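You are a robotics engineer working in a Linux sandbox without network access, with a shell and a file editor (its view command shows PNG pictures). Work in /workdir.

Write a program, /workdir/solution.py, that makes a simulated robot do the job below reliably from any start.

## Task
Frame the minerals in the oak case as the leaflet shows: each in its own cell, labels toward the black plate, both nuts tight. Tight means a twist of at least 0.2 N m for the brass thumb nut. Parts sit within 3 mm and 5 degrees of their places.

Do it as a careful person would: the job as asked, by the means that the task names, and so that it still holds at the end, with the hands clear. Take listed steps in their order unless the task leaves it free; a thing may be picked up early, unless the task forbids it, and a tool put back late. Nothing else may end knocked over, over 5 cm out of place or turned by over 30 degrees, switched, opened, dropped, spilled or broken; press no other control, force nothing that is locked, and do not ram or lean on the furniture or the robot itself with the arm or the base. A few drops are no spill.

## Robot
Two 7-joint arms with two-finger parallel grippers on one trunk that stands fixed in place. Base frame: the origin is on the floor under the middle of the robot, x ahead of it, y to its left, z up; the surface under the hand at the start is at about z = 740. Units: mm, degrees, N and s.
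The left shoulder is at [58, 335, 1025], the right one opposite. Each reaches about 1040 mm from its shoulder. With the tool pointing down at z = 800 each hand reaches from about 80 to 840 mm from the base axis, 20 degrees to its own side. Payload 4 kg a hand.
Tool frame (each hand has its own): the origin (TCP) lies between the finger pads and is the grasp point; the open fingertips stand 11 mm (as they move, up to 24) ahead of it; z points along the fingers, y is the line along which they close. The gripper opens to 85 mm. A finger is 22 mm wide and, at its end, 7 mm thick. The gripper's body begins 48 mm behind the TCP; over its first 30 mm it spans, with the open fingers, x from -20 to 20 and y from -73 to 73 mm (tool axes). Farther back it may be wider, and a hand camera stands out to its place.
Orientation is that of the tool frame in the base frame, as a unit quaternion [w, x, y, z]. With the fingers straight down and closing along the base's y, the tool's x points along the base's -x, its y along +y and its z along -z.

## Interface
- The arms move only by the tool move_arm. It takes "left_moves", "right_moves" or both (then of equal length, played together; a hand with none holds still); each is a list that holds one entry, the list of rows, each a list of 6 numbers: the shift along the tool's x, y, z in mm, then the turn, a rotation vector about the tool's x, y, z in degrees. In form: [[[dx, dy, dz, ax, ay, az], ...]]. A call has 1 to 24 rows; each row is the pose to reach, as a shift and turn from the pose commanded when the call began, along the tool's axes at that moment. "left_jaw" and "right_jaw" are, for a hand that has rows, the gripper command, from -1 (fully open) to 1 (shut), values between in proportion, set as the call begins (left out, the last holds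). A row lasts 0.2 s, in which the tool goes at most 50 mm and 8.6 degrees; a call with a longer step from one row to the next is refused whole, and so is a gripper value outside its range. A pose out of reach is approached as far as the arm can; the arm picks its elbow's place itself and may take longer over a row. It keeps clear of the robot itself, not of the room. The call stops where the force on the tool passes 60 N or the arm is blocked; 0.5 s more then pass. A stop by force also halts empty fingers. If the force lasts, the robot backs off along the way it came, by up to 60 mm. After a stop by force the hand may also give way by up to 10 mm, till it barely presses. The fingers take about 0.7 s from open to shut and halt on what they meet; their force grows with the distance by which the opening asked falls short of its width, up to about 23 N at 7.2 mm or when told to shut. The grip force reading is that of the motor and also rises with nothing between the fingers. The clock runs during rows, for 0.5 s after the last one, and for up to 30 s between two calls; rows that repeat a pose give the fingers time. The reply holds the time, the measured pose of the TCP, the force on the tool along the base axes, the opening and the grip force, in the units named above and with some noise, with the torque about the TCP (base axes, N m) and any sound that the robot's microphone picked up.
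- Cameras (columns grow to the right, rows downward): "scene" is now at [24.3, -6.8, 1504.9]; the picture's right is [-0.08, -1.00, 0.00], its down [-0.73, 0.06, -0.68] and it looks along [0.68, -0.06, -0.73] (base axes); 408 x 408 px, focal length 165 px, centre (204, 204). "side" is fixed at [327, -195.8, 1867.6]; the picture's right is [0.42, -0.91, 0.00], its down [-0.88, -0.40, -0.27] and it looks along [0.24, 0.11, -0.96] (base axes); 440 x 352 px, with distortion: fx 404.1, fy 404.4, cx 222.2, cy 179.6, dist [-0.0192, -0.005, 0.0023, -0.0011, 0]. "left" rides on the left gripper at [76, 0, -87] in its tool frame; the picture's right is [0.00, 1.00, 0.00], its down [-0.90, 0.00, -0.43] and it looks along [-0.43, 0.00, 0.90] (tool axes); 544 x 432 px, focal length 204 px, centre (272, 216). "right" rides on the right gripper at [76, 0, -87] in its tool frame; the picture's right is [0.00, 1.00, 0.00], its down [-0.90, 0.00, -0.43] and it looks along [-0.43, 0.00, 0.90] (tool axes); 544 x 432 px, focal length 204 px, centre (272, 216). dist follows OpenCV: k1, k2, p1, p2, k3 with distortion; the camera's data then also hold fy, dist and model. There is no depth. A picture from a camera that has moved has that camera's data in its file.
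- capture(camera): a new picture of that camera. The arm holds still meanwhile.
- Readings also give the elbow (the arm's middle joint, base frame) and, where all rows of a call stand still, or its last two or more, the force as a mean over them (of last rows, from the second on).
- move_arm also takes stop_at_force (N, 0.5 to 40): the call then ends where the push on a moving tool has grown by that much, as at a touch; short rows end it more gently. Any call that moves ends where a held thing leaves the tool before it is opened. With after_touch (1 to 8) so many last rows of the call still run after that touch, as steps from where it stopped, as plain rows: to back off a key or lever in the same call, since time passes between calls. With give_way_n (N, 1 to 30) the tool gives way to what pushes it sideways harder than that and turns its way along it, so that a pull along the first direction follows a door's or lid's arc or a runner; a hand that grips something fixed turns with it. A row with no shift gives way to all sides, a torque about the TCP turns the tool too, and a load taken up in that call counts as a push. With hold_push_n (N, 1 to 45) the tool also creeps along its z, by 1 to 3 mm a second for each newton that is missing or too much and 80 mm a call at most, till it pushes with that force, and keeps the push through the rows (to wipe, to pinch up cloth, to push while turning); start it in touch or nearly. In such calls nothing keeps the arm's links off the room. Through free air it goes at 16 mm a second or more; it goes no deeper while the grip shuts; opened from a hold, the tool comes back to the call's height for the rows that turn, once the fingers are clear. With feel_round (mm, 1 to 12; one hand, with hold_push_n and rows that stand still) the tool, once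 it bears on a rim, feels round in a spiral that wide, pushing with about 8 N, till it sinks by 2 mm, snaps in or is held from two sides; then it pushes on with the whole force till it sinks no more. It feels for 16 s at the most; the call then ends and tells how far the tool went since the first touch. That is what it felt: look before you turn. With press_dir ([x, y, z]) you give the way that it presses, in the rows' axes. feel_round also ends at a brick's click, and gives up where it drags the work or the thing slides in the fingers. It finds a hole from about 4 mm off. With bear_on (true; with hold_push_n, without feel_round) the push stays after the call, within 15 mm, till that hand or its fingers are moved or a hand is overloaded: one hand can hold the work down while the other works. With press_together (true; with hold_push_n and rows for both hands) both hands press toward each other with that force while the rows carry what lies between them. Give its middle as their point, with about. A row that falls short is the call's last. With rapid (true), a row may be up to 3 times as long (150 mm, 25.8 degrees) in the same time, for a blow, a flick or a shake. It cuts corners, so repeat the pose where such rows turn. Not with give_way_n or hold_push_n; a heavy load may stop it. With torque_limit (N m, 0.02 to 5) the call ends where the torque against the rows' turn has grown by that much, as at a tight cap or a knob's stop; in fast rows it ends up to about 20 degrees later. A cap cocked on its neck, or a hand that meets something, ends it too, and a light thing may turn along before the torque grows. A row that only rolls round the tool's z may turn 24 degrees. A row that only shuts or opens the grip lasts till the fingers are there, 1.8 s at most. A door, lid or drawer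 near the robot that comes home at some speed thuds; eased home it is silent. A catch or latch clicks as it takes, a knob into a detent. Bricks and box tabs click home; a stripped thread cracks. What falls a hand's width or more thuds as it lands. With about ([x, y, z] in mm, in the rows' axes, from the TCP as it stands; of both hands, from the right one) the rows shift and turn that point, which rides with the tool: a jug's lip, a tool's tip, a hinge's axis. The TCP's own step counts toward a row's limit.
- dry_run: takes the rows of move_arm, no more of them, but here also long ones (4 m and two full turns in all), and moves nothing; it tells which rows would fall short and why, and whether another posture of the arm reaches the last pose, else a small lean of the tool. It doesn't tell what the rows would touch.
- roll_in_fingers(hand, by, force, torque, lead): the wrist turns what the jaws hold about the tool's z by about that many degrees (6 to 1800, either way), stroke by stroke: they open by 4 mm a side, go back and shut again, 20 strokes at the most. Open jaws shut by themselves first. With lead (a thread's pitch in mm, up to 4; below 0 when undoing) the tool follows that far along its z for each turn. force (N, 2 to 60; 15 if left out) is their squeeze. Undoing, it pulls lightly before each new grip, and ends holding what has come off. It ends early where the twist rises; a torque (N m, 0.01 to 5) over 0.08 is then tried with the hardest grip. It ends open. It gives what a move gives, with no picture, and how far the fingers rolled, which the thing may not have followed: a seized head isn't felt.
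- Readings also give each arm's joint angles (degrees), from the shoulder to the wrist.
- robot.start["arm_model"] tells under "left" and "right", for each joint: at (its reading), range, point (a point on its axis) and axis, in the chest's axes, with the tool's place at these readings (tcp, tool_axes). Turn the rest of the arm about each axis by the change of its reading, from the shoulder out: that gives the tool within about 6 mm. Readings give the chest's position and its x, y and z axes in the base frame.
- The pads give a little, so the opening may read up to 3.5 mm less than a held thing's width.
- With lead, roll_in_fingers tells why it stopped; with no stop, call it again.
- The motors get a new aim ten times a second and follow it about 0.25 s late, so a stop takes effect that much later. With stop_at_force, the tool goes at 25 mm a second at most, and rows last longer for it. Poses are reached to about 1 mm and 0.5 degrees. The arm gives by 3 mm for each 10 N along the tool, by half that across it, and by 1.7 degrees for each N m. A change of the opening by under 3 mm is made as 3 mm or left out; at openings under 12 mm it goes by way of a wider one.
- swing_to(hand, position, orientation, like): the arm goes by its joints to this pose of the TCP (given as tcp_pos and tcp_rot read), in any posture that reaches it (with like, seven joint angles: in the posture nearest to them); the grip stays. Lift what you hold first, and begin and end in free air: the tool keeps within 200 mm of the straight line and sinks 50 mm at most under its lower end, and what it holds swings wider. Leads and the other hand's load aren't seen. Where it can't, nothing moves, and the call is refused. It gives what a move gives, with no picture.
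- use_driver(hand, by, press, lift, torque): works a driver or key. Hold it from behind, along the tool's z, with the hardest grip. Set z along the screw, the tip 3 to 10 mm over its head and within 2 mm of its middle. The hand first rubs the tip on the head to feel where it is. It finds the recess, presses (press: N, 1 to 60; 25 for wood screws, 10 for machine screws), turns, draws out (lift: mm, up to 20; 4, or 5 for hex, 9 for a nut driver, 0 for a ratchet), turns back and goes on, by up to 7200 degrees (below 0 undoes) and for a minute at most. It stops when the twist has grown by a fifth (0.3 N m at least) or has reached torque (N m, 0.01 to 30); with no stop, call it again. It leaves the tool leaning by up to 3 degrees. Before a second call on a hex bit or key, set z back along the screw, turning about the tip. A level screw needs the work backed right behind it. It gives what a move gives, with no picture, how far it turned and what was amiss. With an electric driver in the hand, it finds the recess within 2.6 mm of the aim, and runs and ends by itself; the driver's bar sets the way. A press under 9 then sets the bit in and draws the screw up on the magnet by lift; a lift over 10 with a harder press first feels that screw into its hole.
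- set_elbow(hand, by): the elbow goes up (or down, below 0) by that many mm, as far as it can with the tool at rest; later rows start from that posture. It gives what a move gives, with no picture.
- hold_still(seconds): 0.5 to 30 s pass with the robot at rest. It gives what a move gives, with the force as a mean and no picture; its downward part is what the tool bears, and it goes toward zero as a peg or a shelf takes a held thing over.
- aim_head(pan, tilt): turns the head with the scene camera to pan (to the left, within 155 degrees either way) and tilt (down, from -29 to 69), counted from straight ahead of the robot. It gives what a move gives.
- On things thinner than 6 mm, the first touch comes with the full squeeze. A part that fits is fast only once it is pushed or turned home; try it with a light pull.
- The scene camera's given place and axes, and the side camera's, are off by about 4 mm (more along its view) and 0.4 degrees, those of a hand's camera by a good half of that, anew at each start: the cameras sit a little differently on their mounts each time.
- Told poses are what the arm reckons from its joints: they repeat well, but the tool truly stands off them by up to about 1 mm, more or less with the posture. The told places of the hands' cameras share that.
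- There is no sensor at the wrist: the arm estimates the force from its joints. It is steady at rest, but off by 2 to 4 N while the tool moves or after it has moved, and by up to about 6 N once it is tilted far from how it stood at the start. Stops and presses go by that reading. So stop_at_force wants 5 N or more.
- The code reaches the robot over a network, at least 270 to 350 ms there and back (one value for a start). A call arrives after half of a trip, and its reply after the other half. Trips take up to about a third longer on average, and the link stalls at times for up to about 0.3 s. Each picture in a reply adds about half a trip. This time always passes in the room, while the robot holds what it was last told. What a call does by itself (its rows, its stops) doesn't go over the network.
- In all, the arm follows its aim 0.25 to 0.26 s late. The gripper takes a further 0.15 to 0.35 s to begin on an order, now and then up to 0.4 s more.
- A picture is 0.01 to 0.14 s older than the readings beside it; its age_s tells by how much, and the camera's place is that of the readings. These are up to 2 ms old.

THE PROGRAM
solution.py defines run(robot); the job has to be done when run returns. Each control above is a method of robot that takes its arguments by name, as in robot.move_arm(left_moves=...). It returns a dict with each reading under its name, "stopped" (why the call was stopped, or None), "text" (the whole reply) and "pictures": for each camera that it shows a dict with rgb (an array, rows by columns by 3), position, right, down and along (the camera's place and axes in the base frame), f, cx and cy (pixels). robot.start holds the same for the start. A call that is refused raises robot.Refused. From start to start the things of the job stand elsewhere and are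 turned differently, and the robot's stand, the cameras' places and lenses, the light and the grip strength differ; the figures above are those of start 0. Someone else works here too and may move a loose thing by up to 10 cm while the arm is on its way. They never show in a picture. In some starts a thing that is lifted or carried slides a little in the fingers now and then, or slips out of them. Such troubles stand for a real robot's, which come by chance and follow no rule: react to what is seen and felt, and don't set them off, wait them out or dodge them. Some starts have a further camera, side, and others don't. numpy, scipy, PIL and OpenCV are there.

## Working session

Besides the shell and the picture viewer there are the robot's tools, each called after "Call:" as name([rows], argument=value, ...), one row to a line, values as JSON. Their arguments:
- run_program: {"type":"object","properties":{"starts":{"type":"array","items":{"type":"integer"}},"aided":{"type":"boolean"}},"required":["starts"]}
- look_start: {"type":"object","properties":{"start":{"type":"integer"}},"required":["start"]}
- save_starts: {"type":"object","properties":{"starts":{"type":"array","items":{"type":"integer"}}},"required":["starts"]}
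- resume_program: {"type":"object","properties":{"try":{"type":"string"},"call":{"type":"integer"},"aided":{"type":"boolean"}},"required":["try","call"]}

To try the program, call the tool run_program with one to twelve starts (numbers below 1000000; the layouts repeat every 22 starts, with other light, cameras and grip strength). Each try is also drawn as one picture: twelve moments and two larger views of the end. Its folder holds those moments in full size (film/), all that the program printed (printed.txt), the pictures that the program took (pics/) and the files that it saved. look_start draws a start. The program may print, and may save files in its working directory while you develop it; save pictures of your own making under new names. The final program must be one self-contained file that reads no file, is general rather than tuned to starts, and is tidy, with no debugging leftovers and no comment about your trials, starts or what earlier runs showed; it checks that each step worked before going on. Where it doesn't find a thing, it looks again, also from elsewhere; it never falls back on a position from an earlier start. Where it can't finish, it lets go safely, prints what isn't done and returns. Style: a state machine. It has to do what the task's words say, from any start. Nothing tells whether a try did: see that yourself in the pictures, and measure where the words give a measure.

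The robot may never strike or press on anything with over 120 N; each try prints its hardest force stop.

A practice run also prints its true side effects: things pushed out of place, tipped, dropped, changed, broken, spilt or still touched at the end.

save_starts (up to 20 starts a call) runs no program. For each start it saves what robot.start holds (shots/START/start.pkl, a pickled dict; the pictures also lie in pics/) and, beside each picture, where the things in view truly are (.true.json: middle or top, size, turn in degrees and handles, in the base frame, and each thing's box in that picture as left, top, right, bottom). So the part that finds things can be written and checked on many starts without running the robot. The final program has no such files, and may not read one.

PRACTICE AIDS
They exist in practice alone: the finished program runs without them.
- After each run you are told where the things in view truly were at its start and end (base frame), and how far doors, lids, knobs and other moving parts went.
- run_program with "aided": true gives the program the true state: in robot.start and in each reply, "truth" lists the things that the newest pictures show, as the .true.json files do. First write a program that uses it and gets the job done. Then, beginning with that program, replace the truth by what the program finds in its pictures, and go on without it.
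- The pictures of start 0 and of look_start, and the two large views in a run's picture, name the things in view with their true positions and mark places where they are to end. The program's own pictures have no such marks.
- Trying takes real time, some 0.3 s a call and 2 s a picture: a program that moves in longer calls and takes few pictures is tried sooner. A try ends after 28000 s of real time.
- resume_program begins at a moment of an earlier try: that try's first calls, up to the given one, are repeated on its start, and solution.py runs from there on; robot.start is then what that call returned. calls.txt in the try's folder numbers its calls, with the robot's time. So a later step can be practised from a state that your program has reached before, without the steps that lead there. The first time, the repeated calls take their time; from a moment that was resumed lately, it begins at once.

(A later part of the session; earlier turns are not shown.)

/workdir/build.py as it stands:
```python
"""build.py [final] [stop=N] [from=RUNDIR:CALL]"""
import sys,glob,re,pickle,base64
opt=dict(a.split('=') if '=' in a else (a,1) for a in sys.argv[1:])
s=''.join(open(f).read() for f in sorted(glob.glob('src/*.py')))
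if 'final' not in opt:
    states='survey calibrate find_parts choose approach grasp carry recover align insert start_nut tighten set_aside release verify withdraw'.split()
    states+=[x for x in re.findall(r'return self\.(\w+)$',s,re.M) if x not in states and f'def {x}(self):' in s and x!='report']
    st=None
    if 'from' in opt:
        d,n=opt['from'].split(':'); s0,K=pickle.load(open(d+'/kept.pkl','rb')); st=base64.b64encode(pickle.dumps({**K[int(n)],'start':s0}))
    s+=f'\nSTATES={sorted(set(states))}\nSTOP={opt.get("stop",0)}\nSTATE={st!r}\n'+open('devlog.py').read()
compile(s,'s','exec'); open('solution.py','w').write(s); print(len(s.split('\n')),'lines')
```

Call:
run_program(starts=[0,3], aided=true)

```text
start 0: the program ran to its end; ended at 823 s after 378 calls; force stops 0; side effects: none; picture: runs/030_start0/film.png
truly, at the start (base frame, mm): oak specimen case middle [563.0, -104.0, 784.0], turned -89.0 degrees; long divider middle [688.0, -102.0, 760.0], turned -89.0 degrees; short divider middle [741.0, 58.0, 760.0], turned -89.0 degrees; short divider middle [743.0, -102.0, 760.0], turned -89.0 degrees; short divider middle [746.0, -262.0, 760.0], turned -89.0 degrees; amethyst specimen middle [580.0, 297.0, 767.0], turned -86.0 degrees; pyrite specimen middle [495.0, 120.0, 766.0], turned -93.0 degrees; malachite specimen middle [670.0, 210.0, 766.0], turned -87.0 degrees; rose quartz specimen middle [492.0, 296.0, 767.0], turned -84.0 degrees; jasper specimen middle [583.0, 121.0, 766.0], turned -91.0 degrees; lapis specimen middle [671.0, 122.0, 766.0], turned -85.0 degrees; calcite specimen middle [494.0, 208.0, 767.0], turned -94.0 degrees; obsidian specimen middle [582.0, 209.0, 767.0], turned -88.0 degrees;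 glazed oak front middle [629.0, -448.0, 756.0], turned 1.0 degrees; brass thumb nut middle [532.0, -320.0, 756.0], turned -89.0 degrees; brass thumb nut middle [607.0, -319.0, 756.0], turned -89.0 degrees
truly, at the end (base frame, mm): oak specimen case middle [556.0, -105.0, 784.0], turned -89.0 degrees; long divider middle [556.0, -105.0, 766.0], turned -89.0 degrees; short divider middle [556.0, -105.0, 766.0], turned 1.0 degrees; short divider middle [556.0, -43.0, 766.0], turned -179.0 degrees; short divider middle [557.0, -167.0, 766.0], turned -179.0 degrees; amethyst specimen middle [585.0, -11.0, 773.0], turned -90.0 degrees; pyrite specimen middle [586.0, -75.0, 772.0], turned -89.0 degrees; malachite specimen middle [668.0, 251.0, 766.0], turned -58.0 degrees; rose quartz specimen middle [492.0, 296.0, 767.0], turned -84.0 degrees; jasper specimen middle [583.0, 121.0, 766.0], turned -91.0 degrees; lapis specimen middle [671.0, 122.0, 766.0], turned -85.0 degrees; calcite specimen middle [494.0, 208.0, 767.0], turned -94.0 degrees; obsidian specimen middle [582.0, 209.0, 767.0], turned -88.0 degrees; glazed oak front middle [629.0, -448.0, 756.0], turned 1.0 degrees; brass thumb nut middle [532.0, -320.0, 756.0], turned -89.0 degrees; brass thumb nut middle [607.0, -319.0, 756.0], turned -89.0 degrees
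Stopped: row 1 steps farther than a row can; nothing moved
Not done: malachite, rose quartz, jasper, lapis, calcite, obsidian, glazed front, thumb nut, thumb nut
calls 377, pictures 138, 638 s real, tries [1, 1, 1, 1, 1, 1, 1, 0, 0, 0, 0, 0, 0, 0, 0] surveys 2

start 3: the program ran to its end; ended at 688 s after 348 calls; force stops 0; side effects: none; picture: runs/030_start3/film.png
truly, at the start (base frame, mm): oak specimen case middle [560.0, -52.0, 784.0], turned -86.0 degrees; long divider middle [685.0, -42.0, 760.0], turned -86.0 degrees; short divider middle [727.0, 122.0, 760.0], turned -86.0 degrees; short divider middle [740.0, -38.0, 760.0], turned -86.0 degrees; short divider middle [752.0, -197.0, 760.0], turned -86.0 degrees; amethyst specimen middle [552.0, 350.0, 767.0], turned -83.0 degrees; pyrite specimen middle [478.0, 168.0, 766.0], turned -90.0 degrees; malachite specimen middle [647.0, 269.0, 766.0], turned -84.0 degrees; rose quartz specimen middle [465.0, 343.0, 767.0], turned -81.0 degrees; jasper specimen middle [566.0, 175.0, 766.0], turned -88.0 degrees; lapis specimen middle [654.0, 181.0, 766.0], turned -82.0 degrees; calcite specimen middle [471.0, 256.0, 767.0], turned -91.0 degrees; obsidian specimen middle [559.0, 262.0, 767.0], turned -85.0 degrees; glazed oak front middle [647.0, -391.0, 756.0], turned 4.0 degrees; brass thumb nut middle [542.0, -269.0, 756.0], turned -86.0 degrees; brass thumb nut middle [617.0, -263.0, 756.0], turned -86.0 degrees
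truly, at the end (base frame, mm): oak specimen case middle [557.0, -52.0, 784.0], turned -86.0 degrees; long divider middle [557.0, -52.0, 766.0], turned -86.0 degrees; short divider middle [553.0, 10.0, 766.0], turned 4.0 degrees; short divider middle [557.0, -52.0, 766.0], turned 4.0 degrees; short divider middle [561.0, -114.0, 766.0], turned -176.0 degrees; amethyst specimen middle [546.0, 345.0, 767.0], turned -79.0 degrees; pyrite specimen middle [478.0, 168.0, 766.0], turned -90.0 degrees; malachite specimen middle [647.0, 269.0, 766.0], turned -84.0 degrees; rose quartz specimen middle [465.0, 343.0, 767.0], turned -81.0 degrees; jasper specimen middle [566.0, 175.0, 766.0], turned -88.0 degrees; lapis specimen middle [654.0, 181.0, 766.0], turned -82.0 degrees; calcite specimen middle [471.0, 256.0, 767.0], turned -91.0 degrees; obsidian specimen middle [559.0, 262.0, 767.0], turned -85.0 degrees; glazed oak front middle [647.0, -391.0, 756.0], turned 4.0 degrees; brass thumb nut middle [542.0, -269.0, 756.0], turned -86.0 degrees; brass thumb nut middle [617.0, -263.0, 756.0], turned -86.0 degrees
Stopped: the amethyst won't go in
Not done: amethyst, pyrite, malachite, rose quartz, jasper, lapis, calcite, obsidian, glazed front, thumb nut, thumb nut
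calls 348, pictures 133, 551 s real, tries [1, 1, 1, 1, 1, 0, 0, 0, 0, 0, 0, 0, 0, 0, 0] surveys 1
```

```bash
cd /workdir && ls && wc -l src/*.py devlog.py dev.py build.py && ls runs | tail -20
```

```text
build.py
cal0.pkl
cal5.pkl
dev.py
devlog.py
m1.py
m3h.py
mont.py
old
pics
reach.py
runs
s2cal.pkl
s2g.pkl
s2hover.pkl
s2j.pkl
s2long.pkl
s2n.pkl
shots
solution.py
src
start0
t.py
tfind.py
tiles2.pkl
tplan.py
truth.py
v
x1.py
x2.py
x3.py
x4.py
x5.py
xb.py
xlib.py
   78 src/a_base.py
  222 src/b_edges.py
   99 src/c_parts.py
  130 src/d_arm.py
  115 src/e_find.py
  106 src/f_plan.py
  477 src/g_job.py
   96 devlog.py
   40 dev.py
   12 build.py
 1375 total
019_start2
020_start2
021_start2
022_start2
023_start2
024_start2
025_start2
026_start2
027_start110
027_start112
027_start118
027_start119
027_start120
027_start123
027_start128
027_start131
028_start0
029_start0
030_start0
030_start3
```

```bash
cd /workdir && cat src/g_job.py
```

```text
# ----------------------------------------------------------------------------
# The job: each state is a method that returns the next state
# ----------------------------------------------------------------------------

BOARD = 749.0                # the work board's top, till the cameras have measured it
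LOOKOUTS = ((470, 110, 1020, 30), (470, 400, 1020, 30), (600, 260, 980, 25), (380, 0, 1000, 35))
LOOKOUT_SHIFTS = ((0, 0, 0), (-40, 50, -30), (40, -50, -40), (-60, -30, 20))
TRAVEL = 125.0               # how far above its grip a hand swings about
MOST_TRIES = 7
SIDEWAYS = ((7, 0, 0, 0, 0, 0), (0, 7, 0, 0, 0, 0))


class Stuck(Exception):
    """The job can't go on."""


class Slipped(Exception):
    """The part has left the fingers."""


class Part:
    def __init__(self, name, kind, goal):
        self.name, self.kind = name, kind
        self.goal = goal         # its place in the case's frame
        self.pose = None         # where it lies while it is loose
        self.done, self.tries = False, 0


def parts_in_order():
    return [Part("long divider", LONG, pose(z=FLOOR)),
            *(Part("short divider", SHORT, pose(y=y, z=FLOOR, rz=90)) for y in SLOT_YS),
            *(Part(name, SPECIMEN, pose(*cell, FLOOR)) for name, cell in zip(STONES, CELLS)),
            Part("glazed front", GLAZED, pose(z=RIM)),
            *(Part("thumb nut", THUMB_NUT, pose(y=y, z=RIM + FRONT_HEIGHT)) for y in (STUD_Y, -STUD_Y))]


class Job:
    def __init__(self, robot):
        self.robot = robot
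        self.arms = [Arm(robot, "right"), Arm(robot, "left")]
        self.parts = parts_in_order()
        self.board, self.case = BOARD, None
        self.surveys, self.misses = 0, 0
        self.views = []          # of the last survey, each with the arm that took it
        self.feet = []           # the stands that the dividers came in
        self.area = None         # the part of the board that is known to bear things
        self.part = self.plan = self.arm = None
        self.seat = None         # where the part in hand goes, in the case's frame
        self.aside = False       # whether it is only set down for the other hand
        self.held = None         # its pose in the tool frame
        self.aims = 0

    def run(self):
        state = self.survey
        while state:
            try:
                state = state()
            except Slipped:
                state = self.recover
            except (Stuck, self.robot.Refused) as trouble:
                print("Stopped:", trouble)
                state = self.report if state == self.withdraw else self.withdraw

    # ---- Finding things ----

    def survey(self):
        """Looks over the bench with both hands and finds the case."""
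        shift = pose(*LOOKOUT_SHIFTS[self.surveys % len(LOOKOUT_SHIFTS)])
        self.surveys += 1
        self.views = []
        for arm in self.arms:
            self.use(arm)
            for x, y, z, pitch in LOOKOUTS:
                arm.swing(shift @ pose(x, arm.sign * y, z, ry=-pitch) @ DOWN)
                self.views.append((arm, arm.look()))
        if not self.search_case([view for _, view in self.views]):
            return self.look_again("the case")
        return self.find_parts if all(arm.board for arm in self.arms) else self.calibrate

    def calibrate(self):
        """Measures how each hand's camera sits, on the case's rim."""
        seen = []
        for arm in self.arms[::-1]:
            self.use(arm)
            views = []
            for yaw, lean in ((0, 0), (80, 0), (80, 25), (0, 30), (-80, 25), (-80, 0)):
                arm.swing(self.over_case(arm, yaw, lean))
                views.append(arm.look())
            case, mount, share = calibrate(views, arm.told_mount, CASE, self.case)
            if share < 0.7:
                return self.look_again("the case's rim")
            self.case, arm.mount, arm.board = case, mount, case[2, 3]
            seen += views
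        self.board = np.mean([arm.board for arm in self.arms])
        for arm, view in self.views:
            view.camera = view.tool @ arm.mount
        if plate_faces_away(seen + [view for _, view in self.views], self.case):
            self.case = self.case @ pose(rz=180)
        return self.find_parts

    def find_parts(self):
        """Finds the parts that still lie loose."""
        views, taken = [view for _, view in self.views], [(self.case, CASE)]
        for kind, period in ((GLAZED, 180), (LONG, 180), (SHORT, 180), (SPECIMEN, 360), (THUMB_NUT, 1)):
            parts = [part for part in self.parts if part.kind is kind and not part.done]
            if not parts:
                continue
            poses = search(views, kind.shape, self.board, period, len(parts), taken)
            taken += [(T, kind.shape) for T in poses]
            if kind is SPECIMEN:
                named = name_stones(views, poses, [part.name for part in parts])
                poses = [named.get(part.name) for part in parts]
            else:
                poses.sort(key=lambda T: (inv(self.case) @ T)[int(kind is SHORT), 3])
            for part, T in itertools.zip_longest(parts, poses):
                part.pose = T
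        if self.area is None:
            self.area = cv2.convexHull(np.float32([T[:2, 3] for T, _ in taken]))[:, 0]
            self.feet = [(T, FEET[shape]) for T, shape in taken if shape in FEET]
        return self.choose

    def look_again(self, what):
        self.misses += 1
        if self.misses > len(LOOKOUT_SHIFTS):
            raise Stuck(f"can't find {what}")
        return self.survey

    # ---- Taking a part ----

    def choose(self):
        """Picks the next part, and the hand and grip for it."""
        part = self.part = next((part for part in self.parts if not part.done), None)
        if part is None:
            return self.withdraw
        if part.pose is None:
            return self.look_again("the " + part.name)
        part.tries += 1
        if part.tries > MOST_TRIES:
            raise Stuck(f"the {part.name} won't go in")
        self.case = at_height(self.case, self.board)
        obstacles = self.obstacles()
        plan = self.plan_to_case(part.pose, obstacles)
        self.aside = plan is None
        self.plan = plan or self.plan_to_other_hand(obstacles)
        self.seat = inv(self.case) @ self.plan.place
        self.use(self.plan.arm)
        self.case = at_height(self.case, self.arm.board)
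        return self.approach

    def approach(self):
        """Looks at the part from above, and again from just over it."""
        arm, part, kind = self.arm, self.part, self.part.kind
        turn = inv(part.pose) @ self.plan.start
        others = self.obstacles()
        arm.swing(arm.chain.within_reach(raised(self.pick(), TRAVEL)))
        arm.jaws(kind.opening)
        yaw = 3 * (kind is not THUMB_NUT)
        part.pose, share = best_fit([arm.look()], kind.shape, at_height(part.pose, arm.board), (3, 3, 0, 0, 0, yaw), SIDEWAYS, others)
        if share < 0.6:
            return self.survey
        self.plan = self.plan._replace(start=part.pose @ turn)
        arm.move(arm.chain.within_reach(raised(self.pick(), 40), LEAST_SLACK / 2), rest=2)
        part.pose, share = fit([arm.look()], kind.shape, part.pose, (1, 1, 0, 0, 0, yaw / 4), (3, 1.5), others)
        if share < 0.5:
            self.rise()
            return self.survey
        self.plan = self.plan._replace(start=part.pose @ turn)
        return self.grasp

    def grasp(self):
        arm, kind, pick = self.arm, self.part.kind, self.pick()
        arm.move(pick, step=8, rest=1, stop_at_force=10)
        short = arm.tool[2, 3] - pick[2, 3]
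        if short < 3:
            arm.jaws(0)
            if abs(arm.opening - kind.width) < 0.5 + kind.width / 3:
                missed = (inv(arm.tool) @ pick)[:3, 3]
                self.held = pose(missed[0], 0, missed[2]) @ inv(self.plan.grip.hand)
                return self.carry
            arm.jaws(kind.opening)
        self.rise()
        return self.choose

    def carry(self):
        """Lifts the part and takes it over its place."""
        arm = self.arm
        self.shift(raised(arm.tool, 25), step=5)
        self.shift(arm.chain.within_reach(self.holding_at(CARRY_HEIGHT), LEAST_SLACK / 2), step=15)
        self.bring_over()
        self.aims = 0
        return self.set_aside if self.aside else self.align

    def recover(self):
        """After a slip: gets the hand out of the way and looks for the part."""
        print(f"The {self.part.name} slipped out of the fingers.")
        self.held = None
        self.rise()
        return self.survey

    # ---- Putting a part in ----

    def align(self):
        """Measures the part in the fingers and the case in one picture, and sets the one just over the other."""
        arm, kind = self.arm, self.part.kind
        self.aims += 1
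        if self.aims > 5:
            raise Stuck(f"the {self.part.name} won't go in")
        self.see_both()
        self.shift(self.over_seat(kind.guides[0] + 5), step=15, rest=2)
        if kind is GLAZED:
            self.see_part()
        else:
            self.see_both(close=True)
        if kind is THUMB_NUT:
            return self.start_nut
        arm.settle(self.over_seat(kind.guides[0] + 2), apply(self.held, kind.marks), kind.aim)
        return self.insert

    def insert(self):
        """Lowers the part past each of its guides, and onto its seat."""
        guides = self.part.kind.guides
        if all(self.lower_to(guide + 2) and self.work_in(guide) for guide in guides) and self.lower_to(-1.5):
            return self.release
        self.shift(raised(self.arm.tool, guides[0] + 8 - self.heights().min()), step=5)
        self.bring_over()
        return self.align

    def start_nut(self):
        """Tries the nut on the stud, farther and farther round the aim, till it sinks over the stud's tip."""
        arm, top = self.arm, THUMB_NUT.guides[0]
        rings = [(radius, turn + 20 * radius) for radius in (1.5, 3) for turn in (0, 180, 60, 240, 120, 300)]
        for radius, turn in [(0, 0), *rings]:
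            aim = pose(*apply(pose(rz=turn), radius * X)) @ self.over_seat(top + 4)
            arm.settle(aim, apply(self.held, THUMB_NUT.marks), THUMB_NUT.aim)
            self.shift(raised(arm.tool, -12), step=1.5, stop_at_force=5)
            if self.heights()[0] < top - 2.5:
                return self.tighten
            self.shift(raised(aim, 2), step=3)
        self.bring_over()
        return self.align

    def tighten(self):
        """Runs the nut down till the twist rises, then firms it up."""
        arm = self.arm
        self.held = None
        for _ in range(5):
            arm.roll(1800, torque=0.25)
            if arm.stopped:
                break
        arm.roll(45, torque=0.32)
        self.rise()
        return self.verify

    def set_aside(self):
        """Sets the part down where the other hand can take it."""
        self.see_part()
        self.shift(self.over_seat(10), step=15)
        self.shift(self.over_seat(-2), step=3, stop_at_force=6)
        return self.release

    def release(self):
        self.held = None
        self.arm.jaws(self.arm.opening + 9)
        self.rise()
        if self.aside:
            self.part.pose = self.case @ self.seat
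            return self.choose
        return self.verify

    def verify(self):
        """Checks from above that the part sits in its place."""
        arm, part = self.arm, self.part
        view = arm.look()
        if part.kind is not GLAZED:
            self.refit_case(view, [])
        seat = self.case @ part.goal
        seen, share = fit([view], part.kind.shape, seat, (2, 2, 1, 0, 0, 2 * (part.kind is not THUMB_NUT)), blockers=self.obstacles())
        distance, angle = gap(seat, seen)
        part.done = True
        self.misses = 0
        return self.choose

    # ---- Ending ----

    def withdraw(self):
        """Sets down what a hand still holds, and takes both hands away."""
        if self.held is not None:
            self.held, held = None, self.held
            start = self.plan.start @ inv(held)
            self.rise()
            self.arm.swing(self.arm.chain.within_reach(raised(start, TRAVEL)))
            self.arm.move(raised(start, 30))
            self.arm.move(raised(start, -2), step=3, stop_at_force=6)
            self.arm.jaws(self.part.kind.opening)
        if self.arm:
            self.rise()
        self.use(None)
        return self.report

    def report(self):
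        left = [part.name for part in self.parts if not part.done]
        print("Not done: " + ", ".join(left) if left else "The case is filled and closed, and both nuts are tight.")

    # ---- Planning ----

    def obstacles(self):
        """Everything but the part in hand."""
        poses = [(self.case @ part.goal if part.done else part.pose, part.kind.shape.boxes)
                 for part in self.parts if part is not self.part]
        return [(self.case, CASE.boxes), *(entry for entry in poses if entry[0] is not None)]

    def plan_to_case(self, start, obstacles):
        kind = self.part.kind
        grips = kind.grips[:1] if kind is THUMB_NUT else kind.grips
        return best_plan(self.arms, kind, grips, start, self.case @ self.part.goal, self.board, obstacles)

    def plan_to_other_hand(self, obstacles):
        """The best way to a free spot from which the part can be taken to the case."""
        kind, options = self.part.kind, []
        if kind is SPECIMEN or kind is THUMB_NUT:
            for x, y in free_spots(self.area, self.board, obstacles + self.feet):
                spot = pose(x, y, self.board, rz=yaw_of(self.case))
                second = self.plan_to_case(spot, obstacles)
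                first = second and best_plan(self.arms, kind, kind.grips, self.part.pose, spot, self.board, obstacles)
                if first:
                    options.append(first._replace(cost=first.cost + second.cost))
        if not options:
            raise Stuck(f"no hand can bring the {self.part.name} to its place")
        return min(options, key=lambda plan: plan.cost)

    def pick(self):
        return self.plan.start @ self.plan.grip.tilt @ self.plan.grip.hand

    def over_case(self, arm, yaw, lean):
        """A pose that looks down on the case, leaning toward the shoulder as much more as the arm needs."""
        axis = np.cross(self.case[:3, 3] - arm.chain.shoulder, Z)
        upright = pose(*self.case[:3, 3], rz=wrap(yaw_of(self.case), 180) + yaw) @ pose(-45, 0, RIM + 115) @ DOWN
        for more in range(0, 45, 3):
            tool = about(apply(self.case, RIM * Z), axis / norm(axis) * (lean + more)) @ upright
            if arm.chain.slack(tool) > 20 and arm.chain.posture(tool) is not None:
                break
        return tool

    def over_seat(self, height):
        """The tool's pose that holds the part so high over its seat."""
        return raised(self.case @ self.seat, height) @ inv(self.held)

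    def holding_at(self, height):
        """The tool's pose straight up from here that holds the part so high over the board."""
        return raised(self.arm.tool, self.board + height - (self.arm.tool @ self.held)[2, 3])

    def heights(self):
        """How high the held part's marks stand over their seats."""
        return apply(inv(self.case @ self.seat) @ self.arm.tool @ self.held, self.part.kind.marks)[:, 2]

    # ---- Moving ----

    def use(self, arm):
        """Takes the other hand out of this one's way."""
        for other in self.arms:
            rest = pose(350, other.sign * 380, 1030) @ DOWN
            if other is not arm and gap(other.tool, rest)[0] > 10:
                other.swing(rest)
        self.arm = arm

    def rise(self):
        """Goes straight up to where the hand may swing."""
        arm = self.arm
        lack = self.board + TRAVEL + 35 - arm.tool[2, 3]
        if lack > 60:
            arm.move(raised(arm.tool, 30), step=8)
            lack -= 30
        if lack > 0:
            arm.move(arm.chain.within_reach(raised(arm.tool, lack)), rest=2)

    def shift(self, target, **options):
        """Moves the held part and checks that it is still there."""
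        self.arm.move(target, **options)
        self.check_grip()

    def check_grip(self):
        if self.arm.opening < self.part.kind.width / 2:
            raise Slipped

    def bring_over(self):
        """Takes the held part to where the camera sees its place past it."""
        arm = self.arm
        height = max(self.part.kind.guides[0] + 45, CARRY_HEIGHT - self.seat[2, 3])
        target = arm.chain.within_reach(self.over_seat(height), LEAST_SLACK)
        if not arm.chain.can_go(arm.tool, target):
            self.shift(arm.chain.within_reach(self.holding_at(CARRY_HEIGHT + 50)))
            arm.swing(arm.chain.within_reach(raised(target, 50)))
            self.check_grip()
        self.shift(target, step=25, rest=2)

    def lower_to(self, height):
        """Lowers the part gently and in stages, keeping it level. Tells whether it got down to that height."""
        stalls = 0
        while self.heights().max() > max(height, 0) + 2:
            before = self.heights().mean()
            stage = height if before - height < 20 else before - 15
            self.shift(self.over_seat(stage), step=3, stop_at_force=6)
            self.see_part()
            stalls += self.heights().mean() > before - 3
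            if stalls > 2:
                return False
        return True

    def work_in(self, guide):
        """Wiggles the part down past a guide. Where it catches it tips in the fingers, so both ends are watched."""
        for size in (0.8, 1.3):
            self.wiggle(size, self.heights().max() - guide + 3.5)
            self.see_part()
            before = self.heights()
            if before.max() < guide - 2.3:
                return True
            self.shift(raised(self.arm.tool, -3), step=3, stop_at_force=6, rest=1)
            self.see_part()
            if (before - self.heights()).min() > 1.5 and self.heights().max() < guide - 1:
                return True
            if np.ptp(self.heights()) > 12:
                break
        return False

    def wiggle(self, size, depth):
        shares = np.arange(1, 25) / 24
        steps = [pose(*size * np.array([1.5 * np.sin(3 * a), 1.2 * np.sin(2 * a)]), -depth * share, rz=size * 0.5 * np.sin(a))
                 for share, a in zip(shares, 2 * np.pi * shares)]
        self.arm.play([six(self.held @ step @ inv(self.held)) for step in steps])
        self.check_grip()

    # ---- Measuring ----

    def landmark(self):
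        """What shows where the case is, and its height in the case's frame."""
        closed = any(part.done and part.kind is GLAZED for part in self.parts)
        return (FRONT, RIM) if closed else (CASE, 0.0)

    def search_case(self, views, area=BENCH):
        """Finds the case anywhere in the area; each view is asked by itself, as the cameras may still be off."""
        shape, height = self.landmark()
        spread = (3, 3, 0, 0, 0, 3)
        (_, T), = guesses(views, shape, self.board + height, 180, 1, area)
        T, _ = fit(views, shape, T, spread)
        if np.median([fit([view], shape, T, spread)[1] for view in views]) < 0.7:
            return False
        facing = 0.0 if self.case is None else yaw_of(self.case)
        self.case = pose(*T[:2, 3], self.board, rz=facing + wrap(yaw_of(T) - facing, 180))
        return True

    def refit_case(self, view, blockers, spread=(1.5, 1.5, 0.4, 0, 0, 0.4), reaches=(5, 3, 1.5)):
        shape, height = self.landmark()
        seen, share = fit([view], shape, at_height(self.case, self.arm.board + height), spread, reaches, blockers)
        if share > 0.55:
            self.case = raised(seen, -height)
        return share > 0.55

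    def see_part(self):
        """Measures how the part lies in the fingers."""
        view, kind = self.arm.look(), self.part.kind
        pads = apply(inv(self.held), (fingertip(kind.width) - 6) * Z)
        seen, share = fit([view], kind.shape, view.tool @ self.held, kind.play, (8, 5, 3, 1.5), self.obstacles(), pads)
        if share > 0.3:
            self.held = inv(view.tool) @ seen
        return view

    def see_both(self, close=False):
        view = self.see_part()
        blockers = [(view.tool @ self.held, self.part.kind.shape.boxes)]
        if close:
            self.refit_case(view, blockers, (1, 1, 0.4, 0, 0, 0.3), (3, 1.5))
        elif not self.refit_case(view, blockers):
            raise Stuck("can't find the case")


def run(robot):
    Job(robot).run()
```

```bash
cd /workdir && cat src/a_base.py src/b_edges.py src/c_parts.py
```

```text
import functools
import itertools
from collections import namedtuple

import cv2
import numpy as np
from scipy.optimize import linear_sum_assignment
from scipy.spatial.transform import Rotation

# ----------------------------------------------------------------------------
# Poses: 4 x 4 matrices, mm and degrees
# ----------------------------------------------------------------------------

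X, Y, Z = np.eye(3)
inv = np.linalg.inv
norm = np.linalg.norm


def pose(x=0.0, y=0.0, z=0.0, rx=0.0, ry=0.0, rz=0.0):
    """A shift and a rotation vector as a matrix."""
    T = np.eye(4)
    T[:3, :3] = Rotation.from_rotvec([rx, ry, rz], degrees=True).as_matrix()
    T[:3, 3] = x, y, z
    return T


def six(T):
    """The inverse of pose()."""
    return np.r_[T[:3, 3], Rotation.from_matrix(T[:3, :3]).as_rotvec(degrees=True)]


def apply(T, points):
    return np.asarray(points, float) @ T[:3, :3].T + T[:3, 3]


def yaw_of(T):
    return np.degrees(np.arctan2(T[1, 0], T[0, 0]))


def lean_of(T):
    """The angle between a frame's z axis and the vertical."""
    return np.degrees(np.arccos(np.clip(T[2, 2], -1, 1)))


def wrap(angle, period=360.0):
    return (angle + period / 2) % period - period / 2


def at_height(T, z):
    return pose(z=z - T[2, 3]) @ T


def raised(T, height):
    return pose(z=height) @ T


def frame(axes, origin):
    """The pose with the nearest true rotation to these x, y and z axes."""
    u, _, vt = np.linalg.svd(np.transpose(axes))
    T = pose(*origin)
    T[:3, :3] = u @ vt
    return T


def about(point, turn):
    """A turn (a rotation vector) about a point."""
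    T = np.eye(4)
    T[:3, :3] = cv2.Rodrigues(np.radians(np.asarray(turn, float)))[0]
    T[:3, 3] = point - T[:3, :3] @ point
    return T


def gap(A, B):
    """The distance and the angle between two poses."""
    step = six(inv(A) @ B)
    return norm(step[:3]), norm(step[3:])


# ----------------------------------------------------------------------------
# Fitting edge models to pictures
# ----------------------------------------------------------------------------

FAINTEST_EDGE = 2.5          # the least change of brightness across an edge
EDGE_NOISE = 0.6             # pixels


class Shape:
    """Points on a thing's edges, in its own frame, and the boxes it is made of.

    Each point lies between two faces. Its tint weighs red, green and blue so
    that the first face (for an outline: the whole body) outshines what is next to it;
    with a tint of zero any change of colour counts. A thin thing also has a shape
    for what lies beyond its ends, where its edges must not go on.
    """

    def __init__(self):
        self.rows = np.zeros((0, 13))
        self.beyond = None
        self.boxes = []

    def add(self, points, face, side, tint, outline=False):
        parts = [np.broadcast_to(np.asarray(v, float), np.shape(points)) for v in (points, face, side, tint)]
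        self.rows = np.r_[self.rows, np.c_[np.hstack(parts), np.full(len(points), outline)]]

    def line(self, a, b, face, side, tint, outline=False, step=2.5, trim=1.2):
        a, b = np.asarray(a, float), np.asarray(b, float)
        length = norm(b - a)
        along = np.linspace(trim, length - trim, max(2, int(length / step)))
        self.add(a + np.outer(along / length, b - a), face, side, tint, outline)

    def rectangle(self, low, high, z, tint, face=Z, hole=False, **how):
        (x0, y0), (x1, y1), out = low, high, -1 if hole else 1
        for a, b, side in (((x0, y0), (x1, y0), -Y), ((x0, y1), (x1, y1), Y),
                           ((x0, y0), (x0, y1), -X), ((x1, y0), (x1, y1), X)):
            self.line((*a, z), (*b, z), face, out * side, tint, **how)

    def circle(self, centre, radius, tint, face=Z, hole=False, outline=False, count=24):
        angles = np.arange(count) * 2 * np.pi / count
        out = np.c_[np.cos(angles), np.sin(angles), 0 * angles]
        self.add(centre + radius * out, face, -out if hole else out, tint, outline)

    def box(self, low, high):
        self.boxes.append((low, high))


def hidden(points, eye, T, boxes):
    """Which points lie behind one of the boxes (given in the frame T) as seen from the eye."""
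    if not len(boxes):
        return np.zeros(len(points), bool)
    boxes, back = np.asarray(boxes, float), inv(T)
    start = apply(back, points)[:, None]
    ray = apply(back, eye) - start
    ray[np.abs(ray) < 1e-9] = 1e-9
    a, b = (boxes[:, 0] - start) / ray, (boxes[:, 1] - start) / ray
    enter, leave = np.minimum(a, b).max(2), np.maximum(a, b).min(2)
    return ((enter < leave) & (leave > 0) & (enter < 1)).any(1)


class View:
    """A hand camera's picture with the poses of the camera and the tool."""

    def __init__(self, picture, tool, mount, opening):
        self.rgb = picture["rgb"].astype(np.float32)
        self.smooth = cv2.GaussianBlur(160 * (self.rgb / 160) ** 2.2, (0, 0), 0.7)
        self.f = picture["f"]
        self.centre = np.array([picture["cx"], picture["cy"]]) - 0.5
        self.tool, self.camera, self.opening = tool, tool @ mount, opening

    def project(self, points, camera=None):
        local = apply(inv(self.camera if camera is None else camera), points)
        return self.centre + self.f * local[..., :2] / np.maximum(local[..., 2:], 1e-3)

    def colours(self, pixels):
        """The picture at pixel places of the shape (n, m, 2)."""
        return cv2.remap(self.smooth, pixels.astype(np.float32), None, cv2.INTER_CUBIC,
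                         borderMode=cv2.BORDER_REPLICATE)

    def sees(self, points, blockers=(), gripper=True, border=4):
        pixels, size = self.project(points), np.array(self.rgb.shape[1::-1])
        seen = ((pixels > border) & (pixels < size - 1 - border)).all(1)
        if gripper:
            blockers = [*blockers, (self.tool, gripper_boxes(self.opening, margin=2.5))]
        for T, boxes in blockers:
            seen &= ~hidden(points, self.camera[:3, 3], T, boxes)
        return seen


class Match:
    """The places in a view where the edges of a shape, expected at T, show."""

    def __init__(self, view, shape, T, reach, blockers=(), gripper=True):
        rows, eye = shape.rows, apply(inv(T), view.camera[:3, 3])
        points, face, side = rows[:, :3], rows[:, 3:6], rows[:, 6:9]
        outline = rows[:, 12] > 0
        sight = (eye - points) / norm(eye - points, axis=1, keepdims=True)
        first, second = (face * sight).sum(1), (side * sight).sum(1)
        use = np.where(outline, first * second < 0, first > 0.15)
        use &= view.sees(apply(T, points + 0.3 * (face + side)), [*blockers, (T, shape.boxes)], gripper)
        self.view, self.expected = view, int(use.sum())
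        self.index, self.points = np.flatnonzero(use), points[use]
        self.pixels = self.normals = np.zeros((0, 2))
        if not self.expected:
            return
        inward = -(side + face * outline[:, None])[use]
        pixels = view.project(apply(T, self.points))
        along = view.project(apply(T, self.points + 0.1 * np.cross(face, side)[use])) - pixels
        along /= norm(along, axis=1, keepdims=True) + 1e-12
        normals = along[:, ::-1] * [1, -1]
        normals *= np.sign(((view.project(apply(T, self.points + 0.1 * inward)) - pixels) * normals).sum(1))[:, None]
        steps = np.arange(-reach - 1, reach + 1.01, 0.5)
        lines = pixels[:, None] + steps[:, None] * normals[:, None]
        colour = sum(view.colours(lines + k * along[:, None]) for k in (-1, 0, 1)) / 3
        change, tints = colour[:, 2:] - colour[:, :-2], rows[use, None, 9:12]
        slope = np.where(tints.any(2), (change * tints).sum(2), 0.6 * norm(change, axis=2))
        left, middle, right = slope[:, :-2], slope[:, 1:-1], slope[:, 2:]
        peaks = np.where((middle >= left) & (middle > right), middle, 0)
        best = (peaks / (1 + 0.5 * (steps[2:-2] / reach) ** 2)).argmax(1)
        pick = np.arange(len(best)), best
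        offset = steps[2:-2][best] + 0.25 * (left[pick] - right[pick]) / np.minimum(
            left[pick] - 2 * middle[pick] + right[pick], -1e-6)
        found = peaks[pick] > FAINTEST_EDGE
        self.index, self.points, self.normals = self.index[found], self.points[found], normals[found]
        self.pixels = (pixels + offset[:, None] * normals)[found]

    def misses(self, T, camera=None):
        """By how many pixels the shape at T misses each edge."""
        return ((self.view.project(apply(T, self.points), camera) - self.pixels) * self.normals).sum(1)


def solve(misses, prior, start, scale):
    """Robust least squares of pixel misses and a weighted prior, by Gauss-Newton steps."""
    value = np.array(start, float)
    for _ in range(5):
        miss, held = misses(value), prior(value)
        nudges = value + 1e-3 * np.eye(len(value))
        weight = 1 / (1 + (miss / scale) ** 2) / EDGE_NOISE
        slopes = np.array([np.r_[(misses(v) - miss) * weight, prior(v) - held] for v in nudges]).T * 1e3
        step = np.linalg.lstsq(slopes, -np.r_[miss * weight, held], rcond=None)[0]
        value += step
        if np.abs(step).max() < 0.01:
            break
    return value


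def fit(views, shape, T, spread, reaches=(5, 3, 1.5), blockers=(), centre=(0, 0, 0)):
    """Refines the pose T; spread tells how far it may be shifted, and turned about the centre.

    Returns the pose and the share of the expected edge points that agree with it.
    """
    spread = np.asarray(spread, float)
    basis = np.eye(6)[spread > 0]
    value = np.zeros(len(basis))

    def placed(v):
        step = v @ basis
        return T @ pose(*step[:3]) @ about(np.asarray(centre, float), step[3:])

    for reach in reaches:
        matches = [Match(view, shape, placed(value), reach, blockers) for view in views]
        if sum(len(m.points) for m in matches) < 12:
            return T, 0.0
        value = solve(lambda v: np.concatenate([m.misses(placed(v)) for m in matches]),
                      lambda v: v / spread[spread > 0], value, 0.4 * reach)
    agree = sum((np.abs(m.misses(placed(value))) < 0.7).sum() for m in matches)
    return placed(value), agree / sum(m.expected for m in matches)


def best_fit(views, shape, T, spread, nudges, blockers=()):
    """The best of the fits that begin at T and at T changed by each of the nudges, either way."""
    starts = [T, *(T @ pose(*sign * np.asarray(nudge)) for nudge in nudges for sign in (1, -1))]
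    fits = [fit(views, shape, start, spread, blockers=blockers) for start in starts]
    best = max(fits, key=lambda result: result[1])
    return best if best[1] > fits[0][1] + 0.03 else fits[0]


def fingertip(opening):
    """How far the fingertips stand ahead of the TCP."""
    return np.sqrt(57.5 ** 2 - (opening / 2 - 5.7) ** 2) - 33.0


def gripper_boxes(opening, margin=0.0):
    """The palm, the fingers and their links, in the tool frame."""
    tip, half_gap = fingertip(opening), opening / 2
    boxes = [((-38, -38, -140), (38, 38, -62)), ((-22, -25, -62), (22, 25, -50))]
    for half, near, far, bottom, top in ((11, 0, 7, 0, 38), (11, 0, 13, 6, 38), (14, 0, 20, 38, 50),
                                         (14, 0, 33, 44, 60), (20, -0.5 * half_gap, 45, 55, 75),
                                         (20, -half_gap, 58, 68, 110)):
        for sign in (1, -1):
            ys = sorted((sign * (half_gap + near), sign * min(half_gap + far, 76)))
            boxes.append(((-half, ys[0], tip - top), (half, ys[1], tip - bottom)))
    return np.array(boxes, float) + np.array([-margin, margin])[:, None]


def calibrate(views, told_mount, shape, T):
    """Finds the camera's true mount and the pose of a level thing from views from several sides.

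    The unknowns are the thing's place and yaw, the mount's error, and a small error of the arm in each view.
    """
    spread = np.r_[10, 10, 10, 5, [2.5] * 3, [0.3] * 3, np.tile([0.25] * 3 + [0.04] * 3, len(views))]
    value = np.zeros(len(spread))

    def unpack(v):
        mount = told_mount @ pose(*v[4:10])
        cameras = [view.tool @ pose(*error) @ mount for view, error in zip(views, v[10:].reshape(-1, 6))]
        return T @ pose(*v[:3], rz=v[3]), mount, cameras

    def misses(v):
        placed, _, cameras = unpack(v)
        return np.concatenate([match.misses(placed, camera) for match, camera in zip(matches, cameras)])

    for reach in (8, 5, 3, 1.5):
        placed, _, cameras = unpack(value)
        for view, camera in zip(views, cameras):
            view.camera = camera
        matches = [Match(view, shape, placed, reach) for view in views]
        value = solve(misses, lambda v: v / spread, value, 0.4 * reach)
    share = (np.abs(misses(value)) < 0.7).sum() / max(1, sum(match.expected for match in matches))
    return *unpack(value)[:2], share


# ----------------------------------------------------------------------------
# The kit. The case's frame lies in the middle of its underside, x away from the
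# black plate and y to the left; each part's frame lies in its underside too.
# ----------------------------------------------------------------------------

OUTER, INNER = np.array([74.0, 148.0]), np.array([60.0, 122.0])
FLOOR, RIM, STUD_TOP, STUD_Y = 6.0, 46.0, 71.0, 136.0
SLOT_YS = (-62.0, 0.0, 62.0)
DIVIDER_HEIGHT, LONG_HALF, SHORT_HALF = 22.0, 125.25, 63.25
TILE_HALF, TILE_HEIGHT, STONE_X, STONE_TOP = 27.5, 8.0, 4.0, 37.0
FRONT_HEIGHT = 14.0
NUT_RADIUS, NUT_HEIGHT = 13.0, 15.0

# In the leaflet's order, with each stone's brightness, redness and blueness (logarithms of ratios).
STONES = {"amethyst": (0.25, 0.38, 0.53), "pyrite": (0.0, 0.18, -0.72),
          "malachite": (-0.33, -0.68, -0.34), "rose quartz": (0.55, 0.27, 0.02),
          "jasper": (-0.12, 0.79, -0.15), "lapis": (-0.08, -0.28, 0.55),
          "calcite": (0.63, 0.03, -0.06), "obsidian": (-0.54, 0.04, -0.01)}
CELLS = [(x, y) for x in (31.0, -31.0) for y in (93.0, 31.0, -31.0, -93.0)]

OAK, WHITE, DARK, ANY = (1, 0, -0.5), (0.2, 0.3, 0.5), (-0.4, -0.4, -0.2), (0, 0, 0)


def add_walls(shape, height):
    (x, y), (inner_x, inner_y) = OUTER, INNER + 0.8
    for low, high in (((inner_x, -y), (x, y)), ((-x, -y), (-inner_x, y)),
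                      ((-x, inner_y), (x, y)), ((-x, -y), (x, -inner_y))):
        shape.box((*low, 0), (*high, height - 0.1))


def case_shape():
    shape = Shape()
    shape.rectangle(-OUTER, OUTER, RIM, OAK)
    x, y = INNER
    ends = [-y, *(slot + side for slot in SLOT_YS for side in (-2.5, 2.5)), y]
    for sign in (1, -1):
        for a, b in zip(ends[::2], ends[1::2]):
            shape.line((sign * x, a, RIM), (sign * x, b, RIM), Z, -sign * X, OAK)
        for side in (1, -1):
            shape.line((side * 2.5, sign * y, RIM), (side * x, sign * y, RIM), Z, -sign * Y, OAK)
            shape.line((side * 2.5, sign * y, RIM), (side * 2.5, sign * (y + 4), RIM), Z, -side * X, OAK)
            for slot in SLOT_YS:
                edge = slot + side * 2.5
                shape.line((sign * x, edge, RIM), (sign * (x + 4), edge, RIM), Z, -side * Y, OAK)
        shape.box((-3, sign * STUD_Y - 3, RIM), (3, sign * STUD_Y + 3, STUD_TOP))
    add_walls(shape, RIM)
    return shape


def divider_shape(half, notches=()):
    """A divider along y, known by its white top."""
    shape = Shape()
    shape.beyond = Shape()
    for end, side in itertools.product((1, -1), (1, -1)):
        a, b = ((2 * side, end * (half + more), DIVIDER_HEIGHT) for more in (4, 26))
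        shape.beyond.line(a, b, Z, side * X, WHITE)
    ends = [-half, *(notch + side for notch in notches for side in (-3.75, 3.75)), half]
    for a, b in zip(ends[::2], ends[1::2]):
        shape.rectangle((-2, a), (2, b), DIVIDER_HEIGHT, WHITE)
        shape.add([(x, y, DIVIDER_HEIGHT) for x in (-0.3, 0.3) for y in (a, b)], Z, [-Y, Y] * 2, WHITE)
    shape.box((-2, -half, 0), (2, half, DIVIDER_HEIGHT - 0.1))
    return shape


def tile_shape():
    shape = Shape()
    corner = np.array([TILE_HALF, TILE_HALF])
    shape.rectangle(-corner, corner, TILE_HEIGHT, DARK, outline=True, trim=3)
    shape.rectangle(-corner, corner, 0, DARK, face=-Z, outline=True, trim=3)
    shape.rectangle((-25.45, -24.15), (-14.15, 24.15), TILE_HEIGHT, WHITE)
    shape.box((STONE_X - 15, -13, TILE_HEIGHT), (STONE_X + 15, 13, STONE_TOP))
    shape.box((*-corner, 0), (*corner, TILE_HEIGHT - 0.1))
    return shape


def front_shape():
    shape = Shape()
    shape.rectangle(-OUTER, OUTER, FRONT_HEIGHT, OAK)
    shape.rectangle(-INNER, INNER, FRONT_HEIGHT, OAK, hole=True)
    for sign in (1, -1):
        shape.circle((0, sign * STUD_Y, FRONT_HEIGHT), 3.7, OAK, hole=True, count=12)
    add_walls(shape, FRONT_HEIGHT)
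    return shape


def nut_shape():
    shape = Shape()
    shape.circle((0, 0, NUT_HEIGHT), 3, (0.5, 0.5, 0), hole=True)
    shape.circle((0, 0, NUT_HEIGHT), NUT_RADIUS, ANY, count=48)
    for x, y in ((12, 5), (9, 9), (5, 12)):
        shape.box((-x, -y, 4), (x, y, NUT_HEIGHT - 0.1))
    return shape


CASE, TILE, FRONT, NUT = case_shape(), tile_shape(), front_shape(), nut_shape()
LONG_DIVIDER, SHORT_DIVIDER = divider_shape(LONG_HALF, SLOT_YS), divider_shape(SHORT_HALF)
FEET = {LONG_DIVIDER: [((-18, -100, 0), (18, 100, 7))], SHORT_DIVIDER: [((-18, -50, 0), (18, 50, 7))]}
```

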